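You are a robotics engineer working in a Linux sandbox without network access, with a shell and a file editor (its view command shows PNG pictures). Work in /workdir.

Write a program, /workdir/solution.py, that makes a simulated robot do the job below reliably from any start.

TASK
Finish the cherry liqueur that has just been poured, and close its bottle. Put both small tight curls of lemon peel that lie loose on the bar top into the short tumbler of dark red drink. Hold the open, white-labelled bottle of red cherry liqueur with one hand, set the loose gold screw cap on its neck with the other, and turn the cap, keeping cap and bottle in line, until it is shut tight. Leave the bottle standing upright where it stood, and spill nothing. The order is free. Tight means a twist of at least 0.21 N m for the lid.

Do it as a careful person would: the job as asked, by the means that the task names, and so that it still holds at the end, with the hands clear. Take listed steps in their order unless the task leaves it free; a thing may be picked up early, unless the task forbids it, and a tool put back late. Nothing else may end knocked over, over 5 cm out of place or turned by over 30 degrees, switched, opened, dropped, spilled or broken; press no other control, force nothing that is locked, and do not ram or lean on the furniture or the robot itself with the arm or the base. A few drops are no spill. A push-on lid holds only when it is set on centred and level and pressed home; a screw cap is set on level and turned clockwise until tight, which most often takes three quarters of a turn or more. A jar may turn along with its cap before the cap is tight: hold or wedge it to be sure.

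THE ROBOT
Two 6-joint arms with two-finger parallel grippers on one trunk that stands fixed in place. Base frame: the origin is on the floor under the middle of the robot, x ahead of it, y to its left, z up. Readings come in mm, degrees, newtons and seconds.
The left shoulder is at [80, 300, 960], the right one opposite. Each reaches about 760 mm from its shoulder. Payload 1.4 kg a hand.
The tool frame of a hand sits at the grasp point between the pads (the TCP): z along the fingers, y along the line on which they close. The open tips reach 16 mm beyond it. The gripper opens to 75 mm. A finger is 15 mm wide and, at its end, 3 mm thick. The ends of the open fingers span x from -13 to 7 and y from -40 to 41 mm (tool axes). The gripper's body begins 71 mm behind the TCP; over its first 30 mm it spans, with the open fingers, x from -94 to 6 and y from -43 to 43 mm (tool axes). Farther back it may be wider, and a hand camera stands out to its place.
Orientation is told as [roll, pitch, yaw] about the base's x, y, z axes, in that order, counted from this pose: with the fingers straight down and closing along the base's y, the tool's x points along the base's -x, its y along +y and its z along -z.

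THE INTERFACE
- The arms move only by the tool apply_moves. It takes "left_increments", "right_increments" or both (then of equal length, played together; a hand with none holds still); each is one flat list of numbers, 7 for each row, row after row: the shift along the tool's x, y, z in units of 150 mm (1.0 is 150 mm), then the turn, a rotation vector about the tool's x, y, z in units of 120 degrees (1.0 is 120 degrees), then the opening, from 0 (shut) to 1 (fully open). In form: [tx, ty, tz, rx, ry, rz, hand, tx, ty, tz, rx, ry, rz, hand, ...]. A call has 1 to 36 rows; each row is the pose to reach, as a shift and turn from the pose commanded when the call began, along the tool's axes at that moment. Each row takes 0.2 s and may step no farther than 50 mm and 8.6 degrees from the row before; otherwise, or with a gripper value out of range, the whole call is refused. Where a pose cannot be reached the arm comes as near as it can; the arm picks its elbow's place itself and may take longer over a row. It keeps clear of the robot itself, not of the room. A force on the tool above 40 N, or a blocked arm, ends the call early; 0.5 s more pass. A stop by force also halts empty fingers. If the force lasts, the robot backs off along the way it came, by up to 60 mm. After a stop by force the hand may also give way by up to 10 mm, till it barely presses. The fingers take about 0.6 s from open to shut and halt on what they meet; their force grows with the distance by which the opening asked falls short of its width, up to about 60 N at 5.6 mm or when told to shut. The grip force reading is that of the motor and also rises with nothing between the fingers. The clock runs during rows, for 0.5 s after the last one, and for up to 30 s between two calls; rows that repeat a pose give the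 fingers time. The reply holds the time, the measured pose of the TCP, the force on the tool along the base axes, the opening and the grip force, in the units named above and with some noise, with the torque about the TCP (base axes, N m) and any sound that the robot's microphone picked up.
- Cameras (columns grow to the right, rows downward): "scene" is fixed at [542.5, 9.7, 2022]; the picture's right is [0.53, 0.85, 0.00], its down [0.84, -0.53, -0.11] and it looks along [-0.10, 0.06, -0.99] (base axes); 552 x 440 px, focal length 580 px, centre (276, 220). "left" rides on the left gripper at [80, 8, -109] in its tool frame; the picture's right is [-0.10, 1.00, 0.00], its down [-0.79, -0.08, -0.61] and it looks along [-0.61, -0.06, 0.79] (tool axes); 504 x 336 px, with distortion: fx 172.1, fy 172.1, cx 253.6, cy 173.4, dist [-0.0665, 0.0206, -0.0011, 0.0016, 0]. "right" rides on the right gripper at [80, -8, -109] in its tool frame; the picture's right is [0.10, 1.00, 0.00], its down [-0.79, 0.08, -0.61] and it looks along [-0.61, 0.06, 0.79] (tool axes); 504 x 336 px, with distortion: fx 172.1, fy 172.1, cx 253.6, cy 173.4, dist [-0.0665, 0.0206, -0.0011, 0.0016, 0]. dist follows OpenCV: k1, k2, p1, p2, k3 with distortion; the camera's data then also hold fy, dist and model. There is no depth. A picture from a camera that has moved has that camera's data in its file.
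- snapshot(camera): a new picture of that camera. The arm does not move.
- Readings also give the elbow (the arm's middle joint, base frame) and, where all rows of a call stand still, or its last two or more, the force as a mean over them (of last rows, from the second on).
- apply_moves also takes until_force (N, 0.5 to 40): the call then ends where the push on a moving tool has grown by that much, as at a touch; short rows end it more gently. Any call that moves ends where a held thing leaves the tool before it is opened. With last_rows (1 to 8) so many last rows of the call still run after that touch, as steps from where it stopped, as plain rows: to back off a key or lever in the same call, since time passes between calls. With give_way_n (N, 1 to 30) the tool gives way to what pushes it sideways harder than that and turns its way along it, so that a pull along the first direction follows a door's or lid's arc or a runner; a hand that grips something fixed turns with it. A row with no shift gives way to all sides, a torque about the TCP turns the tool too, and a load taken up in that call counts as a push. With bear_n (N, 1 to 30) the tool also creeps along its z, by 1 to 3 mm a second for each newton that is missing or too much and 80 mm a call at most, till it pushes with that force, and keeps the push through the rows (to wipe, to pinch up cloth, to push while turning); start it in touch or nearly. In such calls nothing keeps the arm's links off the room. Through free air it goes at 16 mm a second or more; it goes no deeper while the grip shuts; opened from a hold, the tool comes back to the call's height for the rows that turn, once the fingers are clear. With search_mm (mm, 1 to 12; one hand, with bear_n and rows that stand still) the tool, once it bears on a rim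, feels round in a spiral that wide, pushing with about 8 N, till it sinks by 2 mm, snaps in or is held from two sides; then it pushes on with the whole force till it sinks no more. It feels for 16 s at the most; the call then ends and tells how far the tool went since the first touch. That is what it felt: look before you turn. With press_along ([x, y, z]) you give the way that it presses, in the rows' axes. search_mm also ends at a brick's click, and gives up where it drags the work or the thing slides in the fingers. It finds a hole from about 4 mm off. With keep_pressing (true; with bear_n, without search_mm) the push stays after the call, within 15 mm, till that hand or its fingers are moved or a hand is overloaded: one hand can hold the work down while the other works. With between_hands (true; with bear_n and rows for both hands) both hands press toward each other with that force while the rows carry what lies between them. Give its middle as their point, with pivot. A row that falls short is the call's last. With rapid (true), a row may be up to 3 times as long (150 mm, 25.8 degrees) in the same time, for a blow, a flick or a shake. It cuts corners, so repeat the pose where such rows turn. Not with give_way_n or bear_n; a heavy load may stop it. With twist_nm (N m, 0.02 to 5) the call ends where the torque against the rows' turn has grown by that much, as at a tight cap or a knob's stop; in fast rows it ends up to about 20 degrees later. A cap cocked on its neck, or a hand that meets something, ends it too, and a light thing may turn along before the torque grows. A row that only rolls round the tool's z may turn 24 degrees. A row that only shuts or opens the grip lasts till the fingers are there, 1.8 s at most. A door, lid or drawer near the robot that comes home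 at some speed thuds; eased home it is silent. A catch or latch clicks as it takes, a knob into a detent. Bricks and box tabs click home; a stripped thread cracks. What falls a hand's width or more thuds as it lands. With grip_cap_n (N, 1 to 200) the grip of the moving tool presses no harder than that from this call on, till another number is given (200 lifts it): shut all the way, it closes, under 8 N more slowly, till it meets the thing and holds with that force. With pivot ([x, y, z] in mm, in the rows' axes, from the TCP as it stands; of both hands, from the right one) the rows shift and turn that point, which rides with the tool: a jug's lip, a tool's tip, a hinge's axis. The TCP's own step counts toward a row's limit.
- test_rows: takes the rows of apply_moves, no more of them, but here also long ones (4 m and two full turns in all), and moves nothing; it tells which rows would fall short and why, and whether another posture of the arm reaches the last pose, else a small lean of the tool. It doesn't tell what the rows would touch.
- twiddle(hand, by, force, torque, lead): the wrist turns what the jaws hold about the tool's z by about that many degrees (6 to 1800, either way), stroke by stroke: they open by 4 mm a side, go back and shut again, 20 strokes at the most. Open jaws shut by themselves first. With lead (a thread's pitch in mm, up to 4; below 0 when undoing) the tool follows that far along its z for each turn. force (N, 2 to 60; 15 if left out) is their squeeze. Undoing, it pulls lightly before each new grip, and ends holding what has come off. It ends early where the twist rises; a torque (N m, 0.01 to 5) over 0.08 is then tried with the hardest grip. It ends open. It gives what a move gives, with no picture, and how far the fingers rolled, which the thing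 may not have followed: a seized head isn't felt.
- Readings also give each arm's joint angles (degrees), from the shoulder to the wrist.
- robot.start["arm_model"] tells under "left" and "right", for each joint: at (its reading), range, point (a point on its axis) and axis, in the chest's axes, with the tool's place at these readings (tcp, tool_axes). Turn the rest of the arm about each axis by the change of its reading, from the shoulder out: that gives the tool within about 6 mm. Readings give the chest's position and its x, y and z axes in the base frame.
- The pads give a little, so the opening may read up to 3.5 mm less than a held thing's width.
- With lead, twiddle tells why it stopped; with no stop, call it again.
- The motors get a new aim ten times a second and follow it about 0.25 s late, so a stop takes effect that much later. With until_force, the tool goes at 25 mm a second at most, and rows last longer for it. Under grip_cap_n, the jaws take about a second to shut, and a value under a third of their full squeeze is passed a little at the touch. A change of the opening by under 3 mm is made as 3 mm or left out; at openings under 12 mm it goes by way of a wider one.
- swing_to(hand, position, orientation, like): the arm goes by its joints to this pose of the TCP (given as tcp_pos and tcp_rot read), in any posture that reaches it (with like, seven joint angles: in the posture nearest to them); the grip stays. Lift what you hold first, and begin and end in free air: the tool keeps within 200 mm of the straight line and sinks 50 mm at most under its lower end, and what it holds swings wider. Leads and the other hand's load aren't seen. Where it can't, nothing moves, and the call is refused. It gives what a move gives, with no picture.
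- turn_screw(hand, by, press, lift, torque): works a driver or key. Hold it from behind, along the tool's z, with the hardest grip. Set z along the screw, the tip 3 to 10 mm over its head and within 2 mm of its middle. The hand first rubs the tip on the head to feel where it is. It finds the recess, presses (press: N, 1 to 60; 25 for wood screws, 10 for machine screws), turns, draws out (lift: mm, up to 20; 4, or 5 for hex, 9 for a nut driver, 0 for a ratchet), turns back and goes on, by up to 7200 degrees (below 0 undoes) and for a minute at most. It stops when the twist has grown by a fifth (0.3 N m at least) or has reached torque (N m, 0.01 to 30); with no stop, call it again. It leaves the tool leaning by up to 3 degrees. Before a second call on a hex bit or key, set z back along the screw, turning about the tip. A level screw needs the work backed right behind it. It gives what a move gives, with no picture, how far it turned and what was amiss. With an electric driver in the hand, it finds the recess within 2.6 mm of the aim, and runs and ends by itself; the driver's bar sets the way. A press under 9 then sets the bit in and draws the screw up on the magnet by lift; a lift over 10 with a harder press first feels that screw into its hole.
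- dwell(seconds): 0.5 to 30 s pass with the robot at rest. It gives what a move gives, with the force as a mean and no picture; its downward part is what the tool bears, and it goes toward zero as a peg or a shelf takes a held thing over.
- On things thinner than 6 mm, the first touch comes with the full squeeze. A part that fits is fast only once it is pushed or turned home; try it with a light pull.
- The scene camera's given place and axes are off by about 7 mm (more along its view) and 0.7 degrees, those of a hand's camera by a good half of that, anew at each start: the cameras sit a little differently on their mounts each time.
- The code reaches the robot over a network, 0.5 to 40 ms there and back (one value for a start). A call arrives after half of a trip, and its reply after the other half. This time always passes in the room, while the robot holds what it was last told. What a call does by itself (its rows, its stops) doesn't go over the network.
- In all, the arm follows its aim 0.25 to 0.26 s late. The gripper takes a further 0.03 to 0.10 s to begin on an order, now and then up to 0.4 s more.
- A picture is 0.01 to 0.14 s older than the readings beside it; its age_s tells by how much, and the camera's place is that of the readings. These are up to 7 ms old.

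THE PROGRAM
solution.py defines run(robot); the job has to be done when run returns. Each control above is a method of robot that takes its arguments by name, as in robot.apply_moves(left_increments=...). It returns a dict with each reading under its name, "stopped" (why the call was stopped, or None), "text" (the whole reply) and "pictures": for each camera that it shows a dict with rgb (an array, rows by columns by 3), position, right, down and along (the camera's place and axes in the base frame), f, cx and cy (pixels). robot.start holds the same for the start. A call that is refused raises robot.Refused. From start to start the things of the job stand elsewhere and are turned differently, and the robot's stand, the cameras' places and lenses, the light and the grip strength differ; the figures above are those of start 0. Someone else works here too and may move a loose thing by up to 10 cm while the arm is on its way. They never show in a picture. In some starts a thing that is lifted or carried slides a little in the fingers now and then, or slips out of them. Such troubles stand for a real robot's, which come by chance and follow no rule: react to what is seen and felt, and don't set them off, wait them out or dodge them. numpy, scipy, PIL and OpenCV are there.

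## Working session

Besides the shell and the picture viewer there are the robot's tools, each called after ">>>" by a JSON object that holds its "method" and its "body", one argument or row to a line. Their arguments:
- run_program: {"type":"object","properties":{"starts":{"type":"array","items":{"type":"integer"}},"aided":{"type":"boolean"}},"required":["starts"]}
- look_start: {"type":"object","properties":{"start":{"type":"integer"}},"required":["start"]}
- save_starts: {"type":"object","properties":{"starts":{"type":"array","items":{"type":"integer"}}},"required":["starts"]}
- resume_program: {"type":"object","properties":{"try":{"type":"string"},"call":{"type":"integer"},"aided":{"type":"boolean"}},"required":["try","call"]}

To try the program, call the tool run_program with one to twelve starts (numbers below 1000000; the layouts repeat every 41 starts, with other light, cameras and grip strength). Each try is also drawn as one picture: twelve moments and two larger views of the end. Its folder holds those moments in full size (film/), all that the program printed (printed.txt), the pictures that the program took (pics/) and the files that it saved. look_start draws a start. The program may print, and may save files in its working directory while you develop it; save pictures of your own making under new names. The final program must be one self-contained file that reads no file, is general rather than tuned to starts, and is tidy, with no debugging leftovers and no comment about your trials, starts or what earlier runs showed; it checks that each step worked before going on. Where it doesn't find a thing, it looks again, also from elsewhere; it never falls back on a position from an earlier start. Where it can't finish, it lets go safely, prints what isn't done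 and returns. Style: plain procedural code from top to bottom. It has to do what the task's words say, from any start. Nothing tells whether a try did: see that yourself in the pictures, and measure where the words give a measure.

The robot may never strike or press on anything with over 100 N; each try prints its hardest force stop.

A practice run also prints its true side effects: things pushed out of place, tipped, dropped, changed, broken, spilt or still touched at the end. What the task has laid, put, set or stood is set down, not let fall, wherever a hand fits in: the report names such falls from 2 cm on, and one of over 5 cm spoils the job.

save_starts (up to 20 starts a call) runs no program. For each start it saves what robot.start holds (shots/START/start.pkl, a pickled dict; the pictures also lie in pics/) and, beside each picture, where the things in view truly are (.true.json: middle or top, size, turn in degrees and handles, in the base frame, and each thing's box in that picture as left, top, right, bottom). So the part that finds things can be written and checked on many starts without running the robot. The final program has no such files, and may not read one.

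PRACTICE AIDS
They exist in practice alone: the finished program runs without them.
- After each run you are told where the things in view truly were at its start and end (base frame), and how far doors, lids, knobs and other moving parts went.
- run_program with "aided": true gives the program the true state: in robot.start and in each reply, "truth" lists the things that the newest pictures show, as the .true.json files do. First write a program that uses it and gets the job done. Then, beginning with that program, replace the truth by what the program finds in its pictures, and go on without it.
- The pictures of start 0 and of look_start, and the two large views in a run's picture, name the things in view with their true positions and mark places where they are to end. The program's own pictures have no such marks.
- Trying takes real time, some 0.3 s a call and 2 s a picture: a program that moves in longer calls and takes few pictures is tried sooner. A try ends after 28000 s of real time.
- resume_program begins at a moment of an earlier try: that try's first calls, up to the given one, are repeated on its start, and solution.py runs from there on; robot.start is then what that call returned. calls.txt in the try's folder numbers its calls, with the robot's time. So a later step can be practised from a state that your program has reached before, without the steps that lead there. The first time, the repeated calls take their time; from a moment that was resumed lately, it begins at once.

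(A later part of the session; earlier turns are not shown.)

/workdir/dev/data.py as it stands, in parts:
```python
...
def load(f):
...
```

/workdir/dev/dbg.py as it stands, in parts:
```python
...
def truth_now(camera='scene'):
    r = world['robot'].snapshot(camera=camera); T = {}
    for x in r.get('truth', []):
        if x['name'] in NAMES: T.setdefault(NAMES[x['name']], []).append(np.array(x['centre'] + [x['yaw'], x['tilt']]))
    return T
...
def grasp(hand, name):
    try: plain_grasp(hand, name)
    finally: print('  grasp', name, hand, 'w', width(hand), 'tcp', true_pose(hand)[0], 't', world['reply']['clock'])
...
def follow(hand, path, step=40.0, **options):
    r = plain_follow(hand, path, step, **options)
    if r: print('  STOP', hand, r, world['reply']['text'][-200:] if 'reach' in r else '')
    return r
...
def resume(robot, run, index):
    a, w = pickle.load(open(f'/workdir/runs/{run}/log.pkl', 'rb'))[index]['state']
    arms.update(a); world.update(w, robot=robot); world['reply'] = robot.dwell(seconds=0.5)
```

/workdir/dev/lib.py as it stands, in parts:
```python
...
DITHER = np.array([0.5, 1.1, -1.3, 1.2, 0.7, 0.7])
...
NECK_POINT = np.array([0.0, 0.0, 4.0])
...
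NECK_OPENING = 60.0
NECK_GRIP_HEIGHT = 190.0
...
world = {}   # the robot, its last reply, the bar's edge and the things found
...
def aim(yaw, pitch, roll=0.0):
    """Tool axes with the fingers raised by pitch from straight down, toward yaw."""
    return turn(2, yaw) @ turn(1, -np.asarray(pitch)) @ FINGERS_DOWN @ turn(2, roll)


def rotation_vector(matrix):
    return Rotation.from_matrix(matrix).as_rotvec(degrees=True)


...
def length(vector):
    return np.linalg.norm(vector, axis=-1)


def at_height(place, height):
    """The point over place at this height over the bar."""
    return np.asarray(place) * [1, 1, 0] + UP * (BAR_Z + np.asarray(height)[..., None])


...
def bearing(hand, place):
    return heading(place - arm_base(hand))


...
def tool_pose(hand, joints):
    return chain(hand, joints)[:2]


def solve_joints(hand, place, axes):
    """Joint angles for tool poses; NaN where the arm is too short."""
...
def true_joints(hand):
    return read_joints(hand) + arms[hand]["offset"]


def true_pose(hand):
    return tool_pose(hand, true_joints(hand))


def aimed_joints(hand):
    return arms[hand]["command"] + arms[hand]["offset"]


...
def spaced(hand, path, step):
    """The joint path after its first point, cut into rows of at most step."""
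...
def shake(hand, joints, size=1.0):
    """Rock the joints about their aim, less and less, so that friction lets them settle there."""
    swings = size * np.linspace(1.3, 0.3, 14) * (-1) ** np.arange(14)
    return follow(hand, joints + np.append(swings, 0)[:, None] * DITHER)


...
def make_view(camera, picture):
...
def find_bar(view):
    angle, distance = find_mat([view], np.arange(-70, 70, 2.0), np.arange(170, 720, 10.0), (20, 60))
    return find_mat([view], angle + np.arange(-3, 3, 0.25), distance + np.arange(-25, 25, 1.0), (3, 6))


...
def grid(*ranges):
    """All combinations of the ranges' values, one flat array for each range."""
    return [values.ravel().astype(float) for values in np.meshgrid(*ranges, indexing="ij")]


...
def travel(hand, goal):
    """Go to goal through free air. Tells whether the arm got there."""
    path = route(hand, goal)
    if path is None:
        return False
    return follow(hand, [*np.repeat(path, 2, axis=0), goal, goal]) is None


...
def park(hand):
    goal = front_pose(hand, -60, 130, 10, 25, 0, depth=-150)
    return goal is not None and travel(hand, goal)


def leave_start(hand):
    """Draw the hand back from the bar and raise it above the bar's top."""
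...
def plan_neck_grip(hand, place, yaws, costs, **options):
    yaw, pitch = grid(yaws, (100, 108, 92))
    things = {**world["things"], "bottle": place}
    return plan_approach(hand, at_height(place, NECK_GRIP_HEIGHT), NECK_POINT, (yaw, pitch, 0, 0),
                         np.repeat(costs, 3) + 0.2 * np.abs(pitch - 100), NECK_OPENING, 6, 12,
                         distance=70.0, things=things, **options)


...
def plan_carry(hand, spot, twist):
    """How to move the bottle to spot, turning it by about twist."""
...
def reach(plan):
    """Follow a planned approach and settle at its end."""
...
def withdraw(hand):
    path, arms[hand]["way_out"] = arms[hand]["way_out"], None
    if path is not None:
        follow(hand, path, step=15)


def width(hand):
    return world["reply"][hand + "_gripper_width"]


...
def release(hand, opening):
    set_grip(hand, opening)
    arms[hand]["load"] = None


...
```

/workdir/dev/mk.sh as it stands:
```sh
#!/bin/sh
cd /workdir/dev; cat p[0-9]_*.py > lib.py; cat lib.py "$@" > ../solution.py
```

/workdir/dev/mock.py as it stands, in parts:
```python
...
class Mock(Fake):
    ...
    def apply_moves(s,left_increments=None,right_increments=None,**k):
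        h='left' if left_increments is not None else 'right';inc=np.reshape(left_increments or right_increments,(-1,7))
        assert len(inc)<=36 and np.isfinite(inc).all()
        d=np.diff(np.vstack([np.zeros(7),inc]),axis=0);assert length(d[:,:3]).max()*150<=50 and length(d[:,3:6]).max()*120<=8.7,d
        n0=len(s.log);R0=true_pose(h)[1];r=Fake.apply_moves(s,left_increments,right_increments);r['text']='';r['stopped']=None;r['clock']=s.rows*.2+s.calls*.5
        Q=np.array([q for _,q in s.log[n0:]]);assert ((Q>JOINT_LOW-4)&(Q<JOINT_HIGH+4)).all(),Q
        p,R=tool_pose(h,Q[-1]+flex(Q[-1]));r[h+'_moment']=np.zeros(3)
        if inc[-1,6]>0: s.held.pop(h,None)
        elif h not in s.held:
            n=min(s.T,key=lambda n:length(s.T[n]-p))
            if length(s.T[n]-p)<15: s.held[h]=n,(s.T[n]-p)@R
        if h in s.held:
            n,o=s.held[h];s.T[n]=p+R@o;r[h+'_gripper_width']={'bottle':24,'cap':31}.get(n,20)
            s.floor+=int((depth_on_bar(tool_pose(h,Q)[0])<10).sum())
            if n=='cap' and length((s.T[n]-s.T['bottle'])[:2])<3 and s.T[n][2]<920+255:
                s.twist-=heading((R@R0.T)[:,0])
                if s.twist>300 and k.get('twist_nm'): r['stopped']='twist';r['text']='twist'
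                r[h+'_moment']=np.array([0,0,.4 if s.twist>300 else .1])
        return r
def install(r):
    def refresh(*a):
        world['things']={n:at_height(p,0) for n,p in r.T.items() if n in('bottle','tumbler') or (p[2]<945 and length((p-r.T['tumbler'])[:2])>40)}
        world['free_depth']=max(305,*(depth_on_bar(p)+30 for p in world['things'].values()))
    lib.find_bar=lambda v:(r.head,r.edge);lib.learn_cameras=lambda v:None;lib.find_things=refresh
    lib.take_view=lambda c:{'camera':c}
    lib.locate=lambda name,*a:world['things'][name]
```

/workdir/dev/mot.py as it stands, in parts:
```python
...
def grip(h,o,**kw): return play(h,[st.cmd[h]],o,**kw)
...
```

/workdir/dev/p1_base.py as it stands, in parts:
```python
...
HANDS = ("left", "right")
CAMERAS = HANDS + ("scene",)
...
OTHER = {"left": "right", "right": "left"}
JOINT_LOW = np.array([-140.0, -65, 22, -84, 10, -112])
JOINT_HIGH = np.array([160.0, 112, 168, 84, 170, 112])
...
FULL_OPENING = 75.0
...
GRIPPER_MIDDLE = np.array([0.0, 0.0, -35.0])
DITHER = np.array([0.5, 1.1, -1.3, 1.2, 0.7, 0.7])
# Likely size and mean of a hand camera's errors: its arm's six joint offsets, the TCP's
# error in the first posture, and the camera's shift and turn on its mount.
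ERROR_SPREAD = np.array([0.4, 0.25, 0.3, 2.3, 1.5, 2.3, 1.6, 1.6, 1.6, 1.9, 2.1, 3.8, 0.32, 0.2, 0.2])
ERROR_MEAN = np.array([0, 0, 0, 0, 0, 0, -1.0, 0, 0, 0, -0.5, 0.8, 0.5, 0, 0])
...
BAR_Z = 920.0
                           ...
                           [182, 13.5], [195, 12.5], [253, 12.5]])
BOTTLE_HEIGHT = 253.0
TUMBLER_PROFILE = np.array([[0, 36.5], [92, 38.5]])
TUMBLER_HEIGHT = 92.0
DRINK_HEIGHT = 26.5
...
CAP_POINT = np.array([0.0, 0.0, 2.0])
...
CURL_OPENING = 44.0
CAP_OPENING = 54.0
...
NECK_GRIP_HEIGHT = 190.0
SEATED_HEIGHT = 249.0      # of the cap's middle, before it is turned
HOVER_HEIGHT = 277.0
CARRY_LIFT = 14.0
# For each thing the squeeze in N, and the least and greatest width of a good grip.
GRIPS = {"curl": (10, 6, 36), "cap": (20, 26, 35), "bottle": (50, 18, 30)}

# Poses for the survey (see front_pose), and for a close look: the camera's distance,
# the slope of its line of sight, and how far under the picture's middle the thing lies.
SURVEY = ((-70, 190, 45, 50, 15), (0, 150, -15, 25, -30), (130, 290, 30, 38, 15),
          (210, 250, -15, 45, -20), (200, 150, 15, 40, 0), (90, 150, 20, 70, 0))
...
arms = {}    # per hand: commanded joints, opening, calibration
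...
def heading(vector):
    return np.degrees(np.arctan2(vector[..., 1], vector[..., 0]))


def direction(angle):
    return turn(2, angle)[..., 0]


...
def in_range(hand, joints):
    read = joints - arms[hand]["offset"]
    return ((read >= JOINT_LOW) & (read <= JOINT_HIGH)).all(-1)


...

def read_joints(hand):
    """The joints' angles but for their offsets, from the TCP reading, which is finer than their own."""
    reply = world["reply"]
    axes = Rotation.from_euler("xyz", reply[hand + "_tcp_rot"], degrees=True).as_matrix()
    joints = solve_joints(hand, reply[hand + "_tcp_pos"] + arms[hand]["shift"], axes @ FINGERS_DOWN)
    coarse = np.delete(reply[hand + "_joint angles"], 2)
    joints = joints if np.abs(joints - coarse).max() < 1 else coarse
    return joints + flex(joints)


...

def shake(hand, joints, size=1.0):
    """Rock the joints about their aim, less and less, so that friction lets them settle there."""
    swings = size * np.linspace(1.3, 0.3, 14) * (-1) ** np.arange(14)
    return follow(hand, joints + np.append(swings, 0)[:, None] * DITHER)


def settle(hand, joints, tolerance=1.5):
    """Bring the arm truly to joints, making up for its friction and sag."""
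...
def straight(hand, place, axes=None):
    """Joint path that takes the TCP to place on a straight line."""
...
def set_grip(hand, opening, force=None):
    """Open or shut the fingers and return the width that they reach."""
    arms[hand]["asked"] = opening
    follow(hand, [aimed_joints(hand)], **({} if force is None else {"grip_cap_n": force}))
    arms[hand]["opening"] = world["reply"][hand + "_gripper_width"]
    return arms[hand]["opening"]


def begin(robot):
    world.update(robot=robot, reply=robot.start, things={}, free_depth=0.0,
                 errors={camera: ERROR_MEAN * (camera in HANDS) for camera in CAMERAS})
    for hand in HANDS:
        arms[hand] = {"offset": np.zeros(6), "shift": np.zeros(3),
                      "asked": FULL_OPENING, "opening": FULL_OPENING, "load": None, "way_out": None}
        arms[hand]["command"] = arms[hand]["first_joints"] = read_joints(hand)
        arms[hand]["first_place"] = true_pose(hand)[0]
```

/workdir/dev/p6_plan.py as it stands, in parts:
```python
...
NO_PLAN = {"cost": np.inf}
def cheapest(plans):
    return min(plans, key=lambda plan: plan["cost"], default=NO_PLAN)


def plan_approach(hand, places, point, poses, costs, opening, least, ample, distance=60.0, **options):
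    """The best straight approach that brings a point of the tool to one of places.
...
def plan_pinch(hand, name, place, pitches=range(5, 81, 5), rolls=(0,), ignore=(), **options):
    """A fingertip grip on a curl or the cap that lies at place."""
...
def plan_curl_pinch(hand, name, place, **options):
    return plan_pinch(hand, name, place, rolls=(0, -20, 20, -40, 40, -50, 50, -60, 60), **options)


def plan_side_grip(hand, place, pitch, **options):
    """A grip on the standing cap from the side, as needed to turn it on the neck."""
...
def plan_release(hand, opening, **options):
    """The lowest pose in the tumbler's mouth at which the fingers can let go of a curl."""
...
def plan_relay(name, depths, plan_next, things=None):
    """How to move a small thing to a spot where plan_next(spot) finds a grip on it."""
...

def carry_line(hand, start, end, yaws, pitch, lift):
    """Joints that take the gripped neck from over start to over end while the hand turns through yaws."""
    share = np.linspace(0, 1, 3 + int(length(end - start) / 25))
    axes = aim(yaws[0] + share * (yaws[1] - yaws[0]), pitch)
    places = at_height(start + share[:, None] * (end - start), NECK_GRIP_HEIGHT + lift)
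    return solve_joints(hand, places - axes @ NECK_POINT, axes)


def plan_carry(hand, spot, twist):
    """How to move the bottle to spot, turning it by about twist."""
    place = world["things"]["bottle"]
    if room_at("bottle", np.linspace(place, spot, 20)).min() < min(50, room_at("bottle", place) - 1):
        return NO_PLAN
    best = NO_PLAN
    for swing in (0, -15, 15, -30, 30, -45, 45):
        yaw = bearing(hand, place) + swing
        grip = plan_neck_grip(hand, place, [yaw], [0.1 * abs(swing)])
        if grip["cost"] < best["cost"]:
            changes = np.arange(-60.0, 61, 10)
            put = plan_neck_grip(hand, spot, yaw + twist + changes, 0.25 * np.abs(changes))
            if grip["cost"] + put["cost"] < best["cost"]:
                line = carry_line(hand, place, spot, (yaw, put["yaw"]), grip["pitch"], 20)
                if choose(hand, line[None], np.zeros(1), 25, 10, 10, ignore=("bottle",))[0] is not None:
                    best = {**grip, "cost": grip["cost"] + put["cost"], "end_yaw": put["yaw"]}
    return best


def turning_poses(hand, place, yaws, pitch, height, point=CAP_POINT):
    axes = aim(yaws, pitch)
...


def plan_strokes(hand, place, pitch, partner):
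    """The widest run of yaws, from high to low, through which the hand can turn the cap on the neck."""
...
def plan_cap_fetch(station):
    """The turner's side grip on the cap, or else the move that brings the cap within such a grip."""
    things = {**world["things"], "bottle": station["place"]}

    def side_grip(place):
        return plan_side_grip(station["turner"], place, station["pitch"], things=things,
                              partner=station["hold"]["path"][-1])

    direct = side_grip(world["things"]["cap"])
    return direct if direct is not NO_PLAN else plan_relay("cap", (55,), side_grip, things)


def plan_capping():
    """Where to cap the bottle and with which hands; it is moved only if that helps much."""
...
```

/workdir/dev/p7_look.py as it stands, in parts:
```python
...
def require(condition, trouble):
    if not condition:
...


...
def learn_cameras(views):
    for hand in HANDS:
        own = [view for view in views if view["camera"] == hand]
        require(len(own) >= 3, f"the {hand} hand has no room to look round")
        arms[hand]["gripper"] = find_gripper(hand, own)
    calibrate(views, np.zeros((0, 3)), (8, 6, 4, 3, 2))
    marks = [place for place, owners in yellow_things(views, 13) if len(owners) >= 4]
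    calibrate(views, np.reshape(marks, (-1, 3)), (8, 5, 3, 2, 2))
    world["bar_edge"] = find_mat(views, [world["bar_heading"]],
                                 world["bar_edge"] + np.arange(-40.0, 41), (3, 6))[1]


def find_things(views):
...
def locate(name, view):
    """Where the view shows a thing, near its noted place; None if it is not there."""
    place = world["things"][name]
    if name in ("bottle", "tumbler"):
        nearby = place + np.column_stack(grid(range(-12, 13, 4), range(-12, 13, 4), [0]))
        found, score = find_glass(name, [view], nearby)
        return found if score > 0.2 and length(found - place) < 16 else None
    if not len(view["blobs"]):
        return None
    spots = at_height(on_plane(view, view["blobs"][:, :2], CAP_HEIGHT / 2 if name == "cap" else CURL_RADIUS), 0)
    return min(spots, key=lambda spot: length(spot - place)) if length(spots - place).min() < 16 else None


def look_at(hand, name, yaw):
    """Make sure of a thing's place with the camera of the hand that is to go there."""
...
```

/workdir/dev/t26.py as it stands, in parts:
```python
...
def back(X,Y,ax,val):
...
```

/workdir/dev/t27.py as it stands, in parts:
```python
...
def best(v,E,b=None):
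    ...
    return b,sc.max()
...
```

>>> {"method": "resume_program", "body": {
  "try": "runs/019_start1",
  "call": 79,
  "aided": true
}}

```text
start 1: the program ran to its end; ended at 166 s after 17 calls; force stops 0; side effects: liqueur bottle is still touched; picture: runs/024_start1/film.png
truly, at the start (base frame, mm): lemon twist middle [571.0, -168.0, 928.0], turned -95.0 degrees; tumbler middle [740.0, -7.0, 966.0], turned 16.0 degrees; lemon twist middle [542.0, -75.0, 928.0], turned -40.0 degrees; liqueur bottle middle [668.0, 123.0, 1046.0], turned -35.0 degrees; lid middle [600.0, 300.0, 931.0], turned 90.0 degrees; middle bar drawer middle [653.0, -150.0, 771.0], slid to 0.0 (shut 0.0, open 320.0); left bar drawer middle [653.0, 540.0, 771.0], slid to 0.0 (shut 0.0, open 320.0); lemon juice bottle middle [820.0, -356.0, 1014.0], turned 100.0 degrees; lemon juice bottle stopper middle [821.0, -320.0, 1029.0], turned to -157.3 degrees (shut 0.0, open 180.0)
truly, at the end (base frame, mm): tumbler middle [740.0, -7.0, 966.0], turned 16.0 degrees; liqueur bottle middle [668.0, 122.0, 1046.0], turned -33.0 degrees; lid middle [600.0, 300.0, 931.0], turned 90.0 degrees; gin bottle cap middle [880.0, -195.0, 1218.0], turned 60.0 degrees; lemon reamer middle [855.0, 375.0, 951.0], turned -90.0 degrees; lemon middle [965.0, 244.0, 953.0]; lemon middle [988.0, 195.0, 951.0]; gin bottle middle [880.0, -195.0, 1072.0], turned 60.0 degrees; lemon dish middle [980.0, 220.0, 939.0], turned 90.0 degrees
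truly, parts that move: middle bar drawer slides from 0 (shut) to 320 (open) mm: 0 at the start, 0 to 0 on the way, 0 at the end; left bar drawer slides from 0 (shut) to 320 (open) mm: 0 at the start, 0 to 0 on the way, 0 at the end; lemon juice bottle stopper turns from 0 (shut) to 180 (open) degrees: -157.3 at the start, -157.3 to -157.3 on the way, -157.3 at the end
  grasp bottle left w 26.0 tcp [ 663.7  123.8 1110. ] t 151.8
[ 16.5  27.   96.3 -43.4  90.2   0.1] [   0.  -601.9 -482.  -244.2   -0.1    0.1]
10 lagq [ 0.16 -0.68 -0.8  -1.89 -0.08 -0.05] dp [-12.   4.  83.] lag [-5. -0. 22.] 3.4 F [-1.0, -0.6, -3.3] [0.08, 0.18, 0.04] [ 668.  122. 1046.  -33.    0.] 17.1 0.2 2, -0.05]
right_gripper_width: 32.5
right_gripper_force: 0.1
right_joint angles: [-15.3, -8.9, 0.0, 97.5, 68.9, 78.7, -20.0]
right_elbow: [40.1, -294.8, 1221.1]
left joints allow a turn about the tool's z of: [110.0, -110.0]
chest position: [0.1, -0.1, 960.0]
chest axes: [[1.0, 0.0, 0.0001], [0.0, 1.0, 0.0], [-0.0001, 0.0, 1.0]]
  STOP left stopped in row 1 (left hand): the held thing left the tool; the commanded pose is now the measured one 
   back [ 668.  123. 1047.  -33.    0.] 0.0 0.2 2, -0.05]
right_gripper_width: 32.5
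right_gripper_force: 0.1
right_joint angles: [-15.3, -8.9, 0.0, 97.5, 68.9, 78.7, -20.0]
right_elbow: [40.1, -294.8, 1221.1]
left joints allow a turn about the tool's z of: [110.0, -110.0]
chest position: [0.1, -0.1, 960.0]
chest axes: [[1.0, 0.0, 0.0001], [0.0, 1.0, 0.0], [-0.0001, 0.0, 1.0]]
12 lagq [-0.12 -0.7  -0.52 -0.76 -0.16  0.02] dp [-19.   4. 110.] lag [-4.  2. 15.] 2.0 F [-4.0, 1.7, -2.8] [0.06, 0.12, -0.06] [ 668.  122. 1046.  -33.    0.] 0.0 42.0 0.02, 0.03, 0.0]
right_gripper_width: 32.5
right_gripper_force: 0.1
right_joint angles: [-15.3, -8.8, 0.0, 97.5, 68.9, 78.8, -20.0]
right_elbow: [40.1, -294.8, 1221.1]
left joints allow a turn about the tool's z of: [110.0, -110.0]
chest position: [0.2, -0.1, 960.0]
chest axes: [[1.0, 0.0, 0.0], [0.0, 1.0, 0.0], [0.0, 0.0, 1.0]]
   back [ 668.  122. 1046.  -33.    0.] 0.0 42.0 0.02, 0.03, 0.0]
right_gripper_width: 32.5
right_gripper_force: 0.1
right_joint angles: [-15.3, -8.8, 0.0, 97.5, 68.9, 78.8, -20.0]
right_elbow: [40.1, -294.8, 1221.1]
left joints allow a turn about the tool's z of: [110.0, -110.0]
chest position: [0.2, -0.1, 960.0]
chest axes: [[1.0, 0.0, 0.0], [0.0, 1.0, 0.0], [0.0, 0.0, 1.0]]
```

```bash
cd /workdir/dev; cat > e14.py <<'E'
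def run(robot):
    resume(robot, '019_start1', -1)
    h = 'left'; spot = np.array([597.7, 147.2, 920.])
    world['things']['bottle'] = np.array([666.5, 121.2, 920])
    np.set_printoptions(precision=2)
    for W, n in ((10, 8), (10, 8), (10, 4), (12, 16)):
        plan = plan_carry(h, spot, 0); reach(plan); grasp(h, 'bottle'); print(world['reply'][h + '_gripper_force'])
        q0 = true_joints(h); base = aimed_joints(h); p0 = true_pose(h)[0]
        J = np.array([(tool_pose(h, q0 + d * 0.1)[0] - p0) / np.radians(0.1) for d in np.eye(6)]) / 1000
        pull = np.degrees(J[:, 2] * W / np.array([80, 80, 80, 20, 20, 20]))
        s = follow(h, base + np.linspace(0, 1, n + 1)[1:, None] * pull); r = world['reply']
        p, R = true_pose(h); pc, Rc = tool_pose(h, base + pull)
        print(W, 'lagq', base + pull - true_joints(h), 'dp', (p - p0).round(), 'lag', (pc - p).round(), length(rotation_vector(R.T @ Rc)).round(1), 'F', r[h + '_force'], r[h + '_moment'], truth_now()["bottle"][0], width(h), r[h + "_gripper_force"], r["text"][:130].replace('\n', ' '))
        if width(h) < 20: release(h, NECK_OPENING)
        follow(h, np.linspace(aimed_joints(h), base, 9)[1:]); shake(h, base); print('   back', truth_now()["bottle"][0], width(h))
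        release(h, NECK_OPENING); withdraw(h)
E
sh mk.sh dbg.py e14.py
```

```text
(no output)
```

>>> {"method": "resume_program", "body": {
  "try": "runs/019_start1",
  "call": 79,
  "aided": true
}}

```text
start 1: the program ran to its end; ended at 248 s after 57 calls; force stops 0; side effects: none; picture: runs/025_start1/film.png
truly, at the start (base frame, mm): lemon twist middle [571.0, -168.0, 928.0], turned -95.0 degrees; tumbler middle [740.0, -7.0, 966.0], turned 16.0 degrees; lemon twist middle [542.0, -75.0, 928.0], turned -40.0 degrees; liqueur bottle middle [668.0, 123.0, 1046.0], turned -35.0 degrees; lid middle [600.0, 300.0, 931.0], turned 90.0 degrees; middle bar drawer middle [653.0, -150.0, 771.0], slid to 0.0 (shut 0.0, open 320.0); left bar drawer middle [653.0, 540.0, 771.0], slid to 0.0 (shut 0.0, open 320.0); lemon juice bottle middle [820.0, -356.0, 1014.0], turned 100.0 degrees; lemon juice bottle stopper middle [821.0, -320.0, 1029.0], turned to -157.3 degrees (shut 0.0, open 180.0)
truly, at the end (base frame, mm): tumbler middle [740.0, -7.0, 966.0], turned 16.0 degrees; liqueur bottle middle [635.0, 130.0, 1046.0], turned -34.0 degrees; lid middle [600.0, 300.0, 931.0], turned 90.0 degrees; lemon reamer middle [855.0, 375.0, 951.0], turned -90.0 degrees; lemon middle [965.0, 244.0, 953.0]; lemon middle [988.0, 195.0, 951.0]; lemon dish middle [980.0, 220.0, 939.0], turned 90.0 degrees; gin bottle cap middle [880.0, -195.0, 1218.0], turned 60.0 degrees
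truly, parts that move: middle bar drawer slides from 0 (shut) to 320 (open) mm: 0 at the start, 0 to 0 on the way, 0 at the end; left bar drawer slides from 0 (shut) to 320 (open) mm: 0 at the start, 0 to 0 on the way, 0 at the end; lemon juice bottle stopper turns from 0 (shut) to 180 (open) degrees: -157.3 at the start, -157.3 to -157.3 on the way, -157.3 at the end
  grasp bottle left w 26.0 tcp [ 662.93  123.25 1109.48] t 155.3
54.9
  STOP left stopped in row 8 (left hand): the arm was blocked; the commanded pose is now the measured one 
10 lagq [ 0.04 -3.49 -3.17 -9.55  0.06  0.07] dp [-2.  0.  1.] lag [-14.   4. 103.] 16.2 F [-0.9, -0.1, -1.1] [0.07, 0.15, -0.01] [ 664.  122. 1047.  -35.    2.] 26.0 55.3 clock: 157.9 left_tcp_pos: [652.1, 122.2, 1126.1] left_tcp_rot: [-167.0, -78.2, 150.9] left_force: [-0.9, -0.1, -1.1] left_moment:
   back [ 665.  122. 1047.  -34.    2.] 26.0
  grasp bottle left w 25.7 tcp [ 662.84  123.42 1112.57] t 182.4
55.3
  STOP left stopped in row 8 (left hand): the arm was blocked; the commanded pose is now the measured one 
10 lagq [-0.02 -2.99 -3.07 -7.02  0.08  0.  ] dp [-3.  1.  1.] lag [-10.   3.  87.] 13.1 F [-1.2, 0.2, -0.7] [0.06, 0.2, -0.04] [ 656.  124. 1047.  -34.    2.] 25.7 54.5 clock: 185.0 left_tcp_pos: [651.2, 122.8, 1128.8] left_tcp_rot: [-166.4, -77.5, 150.4] left_force: [-1.2, 0.2, -0.7] left_moment: 
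   back [ 657.  124. 1047.  -34.    2.] 25.7
  grasp bottle left w 24.8 tcp [ 662.61  122.56 1109.46] t 209.2
55.3
  STOP left stopped in row 4 (left hand): the arm was blocked; the commanded pose is now the measured one 
10 lagq [ 0.01 -3.41 -2.85 -7.35 -0.06  0.08] dp [-2. -0.  0.] lag [-12.   3.  91.] 13.6 F [-2.5, 1.4, -0.2] [0.11, 0.26, -0.01] [ 648.  126. 1047.  -34.    2.] 24.5 54.9 clock: 211.1 left_tcp_pos: [652.0, 121.2, 1125.4] left_tcp_rot: [-166.4, -78.0, 150.2] left_force: [-2.5, 1.4, -0.2] left_moment: 
   back [ 649.  126. 1047.  -34.    2.] 24.8
  grasp bottle left w 23.9 tcp [ 662.31  121.83 1110.88] t 235.4
54.9
  STOP left stopped in row 16 (left hand): the arm was blocked; the commanded pose is now the measured one 
12 lagq [ -0.    -3.28  -3.42 -10.35   0.12   0.  ] dp [-4.  1.  2.] lag [-14.   4. 107.] 17.1 F [0.5, 0.0, -2.1] [-0.01, -0.24, 0.0] [ 638.  129. 1048.  -34.    3.] 23.9 55.2 clock: 239.7 left_tcp_pos: [649.6, 121.8, 1128.2] left_tcp_rot: [-166.5, -78.7, 150.2] left_force: [0.5, 0.0, -2.1] left_moment: [
   back [ 641.  128. 1048.  -34.    3.] 23.9
```

```bash
cd /workdir/dev; cat > e14.py <<'E'
STIFF = np.array([80, 80, 80, 20, 20, 20.])
def sag(hand, joints, W):
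    z = tool_pose(hand, joints[..., None, :] + 0.1 * np.eye(6))[0][..., 2] - tool_pose(hand, joints)[0][..., 2:]
    return np.degrees(W * z / np.radians(0.1) / 1000 / STIFF)
def run(robot):
    resume(robot, '019_start1', -1)
    h = 'left'; spot = np.array([540, 130, 920.])
    world['things']['bottle'] = start = np.array([666.5, 121.2, 920])
    np.set_printoptions(precision=2)
    plan = plan_carry(h, spot, 0); reach(plan); grasp(h, 'bottle')
    trim = aimed_joints(h) - plan['path'][-1]
    share = np.clip((np.arange(1, 34) - 7) / 18, 0, 1); up = np.clip(np.minimum(np.arange(1, 34), 33 - np.arange(1, 34)) / 6, 0, 1)
    axes = aim(plan['yaw'] + share * (plan['end_yaw'] - plan['yaw']), plan['pitch'])
    line = solve_joints(h, at_height(start + share[:, None] * (spot - start), NECK_GRIP_HEIGHT + 15 * up) - axes @ NECK_POINT, axes)
    rows = line + trim + up[:, None] * sag(h, line, 9) + 0.5 * (-1) ** np.arange(33)[:, None] * DITHER * up[:, None]
    print(len(spaced(h, np.vstack([aimed_joints(h), rows]), 45)))
    follow(h, rows, 45); print(true_pose(h)[0], width(h), truth_now()['bottle'][0])
    if width(h) < 20: return
    shake(h, rows[-1]); print(true_pose(h)[0], width(h), truth_now()['bottle'][0])
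    release(h, NECK_OPENING); follow(h, plan_neck_grip(h, spot, [plan['end_yaw']], [0])['path'][::-1], 15)
    b = truth_now()['bottle'][0]; print(b); world['things']['bottle'] = b = at_height(b[:3], 0)
    plan = plan_neck_grip(h, b, bearing(h, b) - np.array([60., 50, 40]), [0, 5, 10]); print(plan['yaw'], plan['path'][-1])
    reach(plan); grasp(h, 'bottle'); base = aimed_joints(h); q0 = true_joints(h); p0 = true_pose(h)[0]
    for W in (6, 7, 8, 9, 10, 11, 12):
        s = shake(h, base + sag(h, q0, W)); r = world['reply']; p = true_pose(h)[0]
        print(W, 'per N', (aimed_joints(h) - true_joints(h)) / sag(h, q0, 1), 'dp', (p - p0).round(), 'lag', (tool_pose(h, aimed_joints(h))[0] - p).round(), r[h + '_force'], truth_now()['bottle'][0], width(h))
        if s or p[2] - p0[2] > 20: break
    follow(h, np.linspace(aimed_joints(h), base, 9)[1:]); release(h, NECK_OPENING); withdraw(h)
E
sh mk.sh dbg.py e14.py
```

```text
(no output)
```

>>> {"method": "resume_program", "body": {
  "try": "runs/019_start1",
  "call": 79,
  "aided": true
}}

```text
start 1: the program ran to its end; ended at 206 s after 35 calls; force stops 0; side effects: none; picture: runs/026_start1/film.png
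truly, at the start (base frame, mm): lemon twist middle [571.0, -168.0, 928.0], turned -95.0 degrees; tumbler middle [740.0, -7.0, 966.0], turned 16.0 degrees; lemon twist middle [542.0, -75.0, 928.0], turned -40.0 degrees; liqueur bottle middle [668.0, 123.0, 1046.0], turned -35.0 degrees; lid middle [600.0, 300.0, 931.0], turned 90.0 degrees; middle bar drawer middle [653.0, -150.0, 771.0], slid to 0.0 (shut 0.0, open 320.0); left bar drawer middle [653.0, 540.0, 771.0], slid to 0.0 (shut 0.0, open 320.0); lemon juice bottle middle [820.0, -356.0, 1014.0], turned 100.0 degrees; lemon juice bottle stopper middle [821.0, -320.0, 1029.0], turned to -157.3 degrees (shut 0.0, open 180.0)
truly, at the end (base frame, mm): tumbler middle [740.0, -7.0, 966.0], turned 16.0 degrees; liqueur bottle middle [528.0, 133.0, 1046.0], turned -36.0 degrees; lid middle [600.0, 300.0, 931.0], turned 90.0 degrees; lemon reamer middle [855.0, 375.0, 951.0], turned -90.0 degrees
truly, parts that move: middle bar drawer slides from 0 (shut) to 320 (open) mm: 0 at the start, 0 to 0 on the way, 0 at the end; left bar drawer slides from 0 (shut) to 320 (open) mm: 0 at the start, 0 to 0 on the way, 0 at the end; lemon juice bottle stopper turns from 0 (shut) to 180 (open) degrees: -157.3 at the start, -157.3 to -157.3 on the way, -157.3 at the end
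  grasp bottle left w 26.0 tcp [ 663.53  123.76 1108.97] t 151.7
33
[ 535.13  133.07 1110.18] 26.0 [ 537.  132. 1047.  -33.    2.]
[ 535.86  132.08 1110.61] 26.0 [ 538.  132. 1047.  -33.    2.]
[ 533.  133. 1046.  -33.    0.]
-59.68361095630705 [  2.31  13.74 117.2  -59.05  33.96  15.17]
  grasp bottle left w 26.7 tcp [ 531.7   136.52 1109.72] t 179.2
solution.py:1357: RuntimeWarning: divide by zero encountered in divide
  print(W, 'per N', (aimed_joints(h) - true_joints(h)) / sag(h, q0, 1), 'dp', (p - p0).round(), 'lag', (tool_pose(h, aimed_joints(h))[0] - p).round(), r[h + '_force'], truth_now()['bottle'][0], width(h))
6 per N [  -inf   4.97   5.42   8.3    9.63 197.5 ] dp [-2. -1.  2.] lag [-0.  2. 35.] [-0.8, 0.1, -4.1] [ 531.  132. 1047.  -33.    1.] 26.7
7 per N [   -inf    5.48    6.27    9.89    9.33 1512.86] dp [-1. -0.  3.] lag [-1.  2. 40.] [-0.3, -0.8, -4.0] [ 531.  133. 1048.  -33.    1.] 26.7
8 per N [   -inf    5.77    5.91   10.89   10.78 1124.72] dp [-1. -1.  7.] lag [-2.  2. 42.] [0.3, 0.3, -5.7] [ 531.  132. 1052.  -33.    0.] 26.7
9 per N [   -inf    5.91    5.77   10.51   11.34 -721.67] dp [-2. -1. 13.] lag [-2.  3. 41.] [-3.3, 0.1, -6.2] [ 532.  132. 1057.  -35.    1.] 26.4
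10 per N [  -inf   5.78   6.28  10.22  12.23 380.87] dp [-3. -1. 19.] lag [-2.  3. 42.] [-1.1, 1.0, -6.0] [ 533.  132. 1063.  -35.    2.] 26.4
11 per N [    -inf     5.95     6.01    10.5     12.78 -1137.07] dp [-3. -1. 24.] lag [-3.  4. 42.] [3.1, 1.7, -6.5] [ 533.  133. 1068.  -35.    3.] 26.4
```

```bash
cd /workdir/runs; ls -d 02*; cat 021*/printed.txt | cut -c1-150
```

```text
020_start0
021_start0
022_start1
023_start1
024_start1
025_start1
026_start1
laps 2 [ 555.4   62.4 1177.9] [ 554.   59. 1177.   95.    0.] [ 554.   59. 1047.   71.    0.]
pressed [ 554.    61.3 1168.8] [ 553.   59. 1169.   96.    0.] [ 553.   59. 1047.   71.    0.]
0 yaw -15 at [  0.  -1. 249.] M 0.06 0.00 w 30.7 cap 0 0 248 12 0 b 554 59 71 0
0 yaw -31 at [  0.  -1. 249.] M 0.07 -0.07 w 30.7 cap 0 -1 248 -4 0 b 554 59 71 0
0 yaw -46 at [ -2.  -1. 248.] M 0.11 0.00 w 30.7 cap -1 0 248 -18 0 b 553 59 71 0
0 yaw -61 at [ -3.  -2. 248.] M 0.15 -0.07 w 30.7 cap -1 0 248 -34 0 b 553 59 71 0
0 yaw -75 at [ -3.  -2. 248.] M 0.12 -0.01 w 30.7 cap -1 0 248 -48 0 b 553 59 71 0
1 yaw -15 at [  1.  -1. 248.] M 0.10 -0.10 w 30.5 cap 0 0 248 -62 0 b 553 59 71 0
1 yaw -31 at [  1.  -2. 247.] M 0.05 -0.11 w 30.5 cap 1 0 247 -78 0 b 553 58 71 0
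1 yaw -46 at [ -2.  -2. 247.] M 0.09 -0.04 w 30.5 cap -1 0 247 -93 0 b 553 59 71 0
1 yaw -61 at [ -3.  -3. 247.] M 0.03 -0.09 w 30.5 cap -1 0 247 -108 0 b 553 59 71 0
1 yaw -76 at [ -3.  -3. 246.] M 0.12 0.03 w 30.5 cap -1 0 247 -123 0 b 553 59 71 0
2 yaw -16 at [  1.  -1. 248.] M 0.06 -0.07 w 30.5 cap 0 0 247 -138 0 b 553 59 71 0
2 yaw -31 at [  0.  -2. 248.] M 0.04 -0.03 w 30.5 cap 0 0 247 -153 0 b 553 59 71 0
2 yaw -46 at [ -2.  -2. 248.] M 0.06 -0.08 w 30.5 cap -1 0 246 -168 0 b 553 59 71 0
2 yaw -61 at [ -2.  -3. 247.] M 0.06 0.00 w 30.5 cap -1 0 246 -183 0 b 553 59 71 0
2 yaw -76 at [ -3.  -3. 247.] M 0.06 0.03 w 30.5 cap -1 0 246 -199 0 b 553 59 71 0
3 yaw -16 at [  1.  -1. 248.] M 0.08 0.01 w 30.5 cap 0 0 246 -213 0 b 553 59 71 0
3 yaw -31 at [  1.  -2. 247.] M 0.20 -0.18 w 30.5 cap 0 0 246 -228 0 b 553 59 71 0
3 yaw -45 at [ -0.  -2. 248.] M 0.33 -0.20 w 30.2 cap 0 1 246 -234 1 b 552 60 70 1
3 yaw -61 at [ -1.  -4. 248.] M 0.24 -0.16 w 29.8 cap -1 2 246 -235 1 b 552 60 70 1
3 yaw -75 at [ -1.  -4. 247.] M 0.40 -0.26 w 30.0 cap 0 2 246 -237 1 b 552 61 66 1
4 yaw -16 at [  4.  -2. 247.] M 0.19 -0.17 w 30.0 cap 1 1 246 -236 1 b 552 59 65 1
4 yaw -30 at [  4.  -2. 248.] M 0.35 -0.23 w 30.0 cap 0 1 246 -238 1 b 551 60 65 1
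4 yaw -46 at [  0.  -3. 247.] M 0.30 -0.19 w 29.5 cap -2 2 246 -239 1 b 550 61 66 1
4 yaw -61 at [ -2.  -5. 248.] M 0.19 -0.13 w 29.5 cap -2 2 246 -238 1 b 550 62 65 1
4 yaw -76 at [ -3.  -7. 248.] M 0.26 -0.15 w 29.3 cap -1 3 246 -239 1 b 550 62 65 1
5 yaw -15 at [  4.  -2. 248.] M 0.25 -0.23 w 30.0 cap 1 1 246 -239 1 b 552 59 64 1
5 yaw -30 at [  5.  -3. 249.] M 0.30 -0.27 w 29.8 cap 0 1 246 -239 1 b 551 60 64 1
5 yaw -45 at [  1.  -4. 249.] M 0.32 -0.18 w 29.0 cap -2 2 246 -239 2 b 549 62 65 2
5 yaw -61 at [ -1.  -7. 249.] M 0.18 -0.16 w 29.0 cap -2 3 246 -239 2 b 549 62 65 2
5 yaw -77 at [ -3. -10. 249.] M 0.32 -0.17 w 28.6 cap -1 4 246 -239 2 b 549 62 64 2
6 yaw -14 at [  3.   0. 249.] M 0.49 -0.36 w 30.0 cap 1 1 246 115 1 b 552 60 60 1
6 yaw -30 at [  4.  -2. 249.] M 0.47 -0.45 w 29.5 cap 0 1 246 116 0 b 551 61 59 0
6 yaw -45 at [  1.  -3. 249.] M 0.47 -0.37 w 29.5 cap 0 2 246 116 1 b 549 62 58 1
6 yaw -60 at [  0.  -7. 249.] M 0.51 -0.36 w 28.8 cap -1 2 246 116 1 b 549 63 58 1
6 yaw -76 at [ -3. -11. 248.] M 0.40 -0.43 w 28.3 cap -1 3 246 116 1 b 549 63 58 1
```

```bash
cd /workdir/dev; mkdir -p old; cp p*_*.py old/; python3 - <<'E'
import re
s=open('p1_base.py').read()
s=s.replace('''DITHER = np.array([0.5, 1.1, -1.3, 1.2, 0.7, 0.7])
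''','''DITHER = np.array([0.5, 1.1, -1.3, 1.2, 0.7, 0.7])
STIFFNESS = np.array([80, 80, 80, 11.4, 10.3, 10])    # of the joints, in N m per radian
''')
s=s.replace('''BOTTLE_HEIGHT = 253.0
''','''BOTTLE_HEIGHT = 253.0
BOTTLE_WEIGHT = 6.0    # N
''')
s=s.replace('''SEATED_HEIGHT = 249.0      # of the cap's middle, before it is turned
HOVER_HEIGHT = 277.0
CARRY_LIFT = 14.0
''','''CARRY_LIFT = 14.0
# Heights of the cap's middle: over the neck, on its rim, and slipped over it.
HOVER_HEIGHT = 277.0
RIM_HEIGHT = 264.0
SEATED_HEIGHT = 249.0
TIGHT_TWIST = 0.21    # N m
''')
s=s.replace('''GRIPS = {"curl": (10, 6, 36), "cap": (20, 26, 35), "bottle": (50, 18, 30)}''','''GRIPS = {"curl": (10, 6, 36), "cap": (30, 26, 35), "bottle": (200, 18, 30)}''')
s=s.replace('''def read_joints(hand):''','''def sag(hand, joints, weight):
    """How far the joints give way under a weight at the TCP."""
    nudged = tool_pose(hand, joints[..., None, :] + 0.1 * np.eye(6))[0]
    levers = (nudged[..., 2] - tool_pose(hand, joints)[0][..., 2:]) / np.radians(0.1) / 1000
    return np.degrees(weight * levers / STIFFNESS)


def read_joints(hand):''')
s=s.replace('''def shake(hand, joints, size=1.0):
    """Rock the joints about their aim, less and less, so that friction lets them settle there."""
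    swings = size * np.linspace(1.3, 0.3, 14) * (-1) ** np.arange(14)
    return follow(hand, joints + np.append(swings, 0)[:, None] * DITHER)
''','''def rocking(sizes):
    """Swings to and fro that keep the joints from sticking, one row for each size."""
    return (sizes * (-1) ** np.arange(len(sizes)))[:, None] * DITHER


def shake(hand, joints):
    """Rock the joints about their aim, less and less, so that friction lets them settle there."""
    return follow(hand, joints + rocking(np.append(np.linspace(1.3, 0.3, 14), 0)))
''')
s=s[:s.index('def begin(robot):')]+'''def begin(robot):
    world.update(robot=robot, reply=robot.start, things={}, free_depth=0.0, calibrated=False,
                 errors={camera: ERROR_MEAN * (camera in HANDS) for camera in CAMERAS},
                 curls_added=0, tight=False, home=None, bottle_turn=0.0)
    for hand in HANDS:
        arms[hand] = {"offset": np.zeros(6), "shift": np.zeros(3),
                      "asked": FULL_OPENING, "opening": FULL_OPENING, "load": None, "way_out": None}
        arms[hand]["command"] = arms[hand]["first_joints"] = read_joints(hand)
        arms[hand]["first_place"] = true_pose(hand)[0]
'''
open('p1_base.py','w').write(s)
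E
cat > p8_act.py <<'E'


# ------------------------------------------------------------ picking, placing

def move(hand, path, step=40.0):
    stopped = follow(hand, path, step)
    require(not stopped, f"the {hand} hand was stopped: {stopped}")


def come_near(plan):
    """Go to the start of a planned approach."""
    require(plan is not NO_PLAN, "no way was found for the hand")
    require(travel(plan["hand"], plan["path"][0]), f"the {plan['hand']} hand did not get through")


def reach(plan):
    """Follow a planned approach and settle at its end."""
    come_near(plan)
    hand = plan["hand"]
    arms[hand]["way_out"] = tool_pose(hand, plan["path"][0])[0]
    move(hand, plan["path"], step=12)
    require(not settle(hand, plan["path"][-1]), f"the {hand} hand met something")


def withdraw(hand):
    """Take the hand back out of the place where it has been working."""
    goal, arms[hand]["way_out"] = arms[hand]["way_out"], None
    if goal is not None:
        path = straight(hand, goal)
        path = path[np.logical_and.accumulate(in_range(hand, path))]
        if len(path):
            follow(hand, path, step=15)


def leave_neck(hand):
    """Open the fingers that hold the neck, or the cap on it, and draw them straight back."""
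    release(hand, NECK_OPENING)
    place, axes = tool_pose(hand, aimed_joints(hand))
    arms[hand]["way_out"] = place - 65 * direction(heading(axes[:, 2]))
    withdraw(hand)


def width(hand):
    return world["reply"][hand + "_gripper_width"]


def holds(hand):
    """Whether the fingers are as far apart as their load should keep them."""
    _, least, most = GRIPS[arms[hand]["load"].split()[0]]
    return least < width(hand) < most


def grasp(hand, name, force=None):
    arms[hand]["load"] = name
    set_grip(hand, 0, force or GRIPS[name.split()[0]][0])
    require(holds(hand), f"the fingers missed the {name}")


def release(hand, opening):
    set_grip(hand, opening)
    arms[hand]["load"] = arms[hand]["source"] = None


def pick(name, planner):
    """Take up a curl or the cap by the grip that planner(place) finds. Returns that grip."""
    plan = planner(world["things"][name])
    require(plan is not NO_PLAN, f"the {name} cannot be taken")
    hand = plan["hand"]
    set_grip(hand, plan["opening"])
    look_at(hand, name, plan["yaw"])
    plan = planner(world["things"][name])
    come_near(plan)
    note(hand, "near " + name)
    reach(plan)
    grasp(hand, name)
    note(hand, "held " + name)
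    arms[hand]["source"] = plan, world["things"].pop(name)
    withdraw(hand)
    note(hand, "lifted " + name)
    require(holds(hand), f"the {name} slipped out of the fingers")
    return plan


def put(plan, spot):
    reach(plan)
    hand = plan["hand"]
    name = arms[hand]["load"]
    require(holds(hand), f"the {name} slipped out of the fingers")
    release(hand, plan["opening"])
    world["things"][name] = spot
    withdraw(hand)


def relay(plan, name):
    """Move a small thing to the planned spot, where it is easier to take."""
    hand = plan["hand"]
    park(OTHER[hand])
    if name == "cap":
        pick(name, lambda place: plan_pinch(hand, name, place, [plan["pitch"]]))
        put(plan_pinch(hand, name, plan["spot"], [plan["pitch"]]), plan["spot"])
    else:
        pick(name, lambda place: plan_curl_pinch(hand, name, place))
        put(plan_pinch(hand, name, plan["spot"]), plan["spot"])


def let_go():
    """Put back what the hands still carry, open them and draw them out of the work."""
    for hand in sorted(HANDS, key=lambda hand: arms[hand]["load"] == "bottle"):
        arm = arms[hand]
        if arm["load"] and arm["source"] and holds(hand):
            withdraw(hand)
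            put(*arm["source"])
        elif arm["load"] and not arm["source"] and true_pose(hand)[0][2] > BAR_Z + 150:
            leave_neck(hand)
        else:
            if arm["load"]:
                release(hand, CURL_OPENING)
            withdraw(hand)


# ------------------------------------------------------------------ the curls

def loose_curls():
    return [name for name in world["things"] if name.startswith("curl")]


def plan_curl(name):
    """The pinch on a curl by a hand that also reaches the tumbler, or else a move to a better spot."""
    releases = {hand: plan_release(hand, 34, ignore=(OTHER[hand],))["cost"] for hand in HANDS}

    def best_pinch(place):
        pinches = [plan_curl_pinch(hand, name, place, ignore=(OTHER[hand],)) for hand in HANDS if releases[hand] < np.inf]
        return cheapest([{**pinch, "cost": pinch["cost"] + releases[pinch["hand"]]}
                         for pinch in pinches if pinch is not NO_PLAN])

    direct = best_pinch(world["things"][name])
    return direct if direct is not NO_PLAN else plan_relay(name, (60, 110), best_pinch)


def add_curl():
    plan = cheapest([{**plan_curl(name), "name": name} for name in loose_curls()])
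    require(plan["cost"] < np.inf, "a curl is out of reach")
    hand, name = plan["hand"], plan["name"]
    if "spot" in plan:
        return relay(plan, name)
    park(OTHER[hand])
    set_grip(hand, CURL_OPENING)
    look_at(hand, "tumbler", bearing(hand, world["things"]["tumbler"]))
    pick(name, lambda place: plan_curl_pinch(hand, name, place))
    plan = plan_release(hand, width(hand) + 10)
    come_near(plan)
    note(hand, "near tumbler")
    reach(plan)
    note(hand, "in tumbler")
    require(holds(hand), "the curl slipped out of the fingers")
    release(hand, plan["opening"])
    shake(hand, aimed_joints(hand))
    withdraw(hand)
    note(hand, "released")
    world["curls_added"] += 1


# ----------------------------------------------------------------- the bottle

def take_neck(planner):
    """Grip the bottle's neck as planner() finds best. Returns that grip."""
    plan = planner()
    require(plan is not NO_PLAN, "the bottle cannot be held")
    hand = plan["hand"]
    park(OTHER[hand])
    set_grip(hand, FULL_OPENING)
    look_at(hand, "bottle", plan["yaw"])
    set_grip(hand, NECK_OPENING)
    come_near(plan)
    note(hand, "near bottle")
    reach(plan)
    grasp(hand, "bottle")
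    return plan


def carry_bottle(spot, twist):
    """Lift the bottle a little and stand it on spot, turned by about twist.

    The soft arm is aimed as much higher as the weight pulls it down. It must not come
    to rest so far from its aim, so the whole way is one call.
    """
    start = world["things"]["bottle"]
    plan = take_neck(lambda: cheapest([plan_carry(hand, spot, twist) for hand in HANDS]))
    hand, yaws = plan["hand"], (plan["yaw"], plan["end_yaw"])
    if world["home"] is None:
        world["home"] = start
    rows = np.arange(1, 35)
    borne = np.clip(np.minimum(rows, 34 - rows) / 6, 0, 1)
    line = carry_line(hand, start, spot, yaws, plan["pitch"], CARRY_LIFT * borne, np.clip((rows - 7) / 19, 0, 1))
    trim = aimed_joints(hand) - plan["path"][-1]
    move(hand, line + trim + sag(hand, line, BOTTLE_WEIGHT * borne[:, None]) + rocking(0.5 * borne), step=45)
    require(holds(hand), "the bottle slipped out of the fingers")
    shake(hand, aimed_joints(hand))
    world["things"]["bottle"] = spot
    world["bottle_turn"] += yaws[1] - yaws[0]
    leave_neck(hand)
E
cat > p9_cap.py <<'E'


# -------------------------------------------------------------------- the cap

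def cap_middle(hand):
    place, axes = true_pose(hand)
    return place + axes @ CAP_POINT


def seat_cap(hand, neck, yaw, pitch):
    """Lower the cap onto the rim and feel round in a spiral till it sinks. Returns the neck's place."""
    def pose(place, height):
        return turning_poses(hand, place, yaw, pitch, height)

    require(not settle(hand, pose(neck, RIM_HEIGHT + 8), 1.0), "the cap met something")
    trim = aimed_joints(hand) - pose(neck, RIM_HEIGHT + 8)
    move(hand, pose(neck, RIM_HEIGHT + np.linspace(8, -7, 20)) + trim + rocking(np.full(20, 0.6)))
    for part in np.arange(1, 181).reshape(-1, 12) / 36:
        if cap_middle(hand)[2] < BAR_Z + RIM_HEIGHT - 3.5:
            break
        spiral = neck + (3.6 * np.sqrt(part) + 1.2 * part)[:, None] * direction(560 * part ** 0.75)
        move(hand, pose(spiral, RIM_HEIGHT - 7) + trim + rocking(np.full(12, 0.6)))
    require(cap_middle(hand)[2] < BAR_Z + RIM_HEIGHT - 3.5, "the cap did not find the neck")
    for _ in range(3):
        shake(hand, pose(neck, SEATED_HEIGHT - 6) + trim)
        neck = at_height(cap_middle(hand), 0)
    require(holds(hand) and abs(cap_middle(hand)[2] - BAR_Z - SEATED_HEIGHT) < 5, "the cap does not sit on the neck")
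    arms[hand]["source"] = None
    return neck


def twist_between(turner):
    """The clockwise twist that the turner puts on the cap and the other hand bears."""
    reply = world["reply"]
    return (reply[turner + "_moment"][2] - reply[OTHER[turner] + "_moment"][2]) / 2


def tighten_cap(hand, neck, yaws, pitch):
    """Turn the cap stroke by stroke, till it has withstood the full twist in two grips running."""
    def pose(yaw, height):
        return turning_poses(hand, neck, yaw, pitch, height)

    free, tight_grips, turned = [], 0, 0.0
    while tight_grips < 2:
        require(turned < 1000, "the cap turns without getting tight")
        release(hand, CAP_OPENING - 8)
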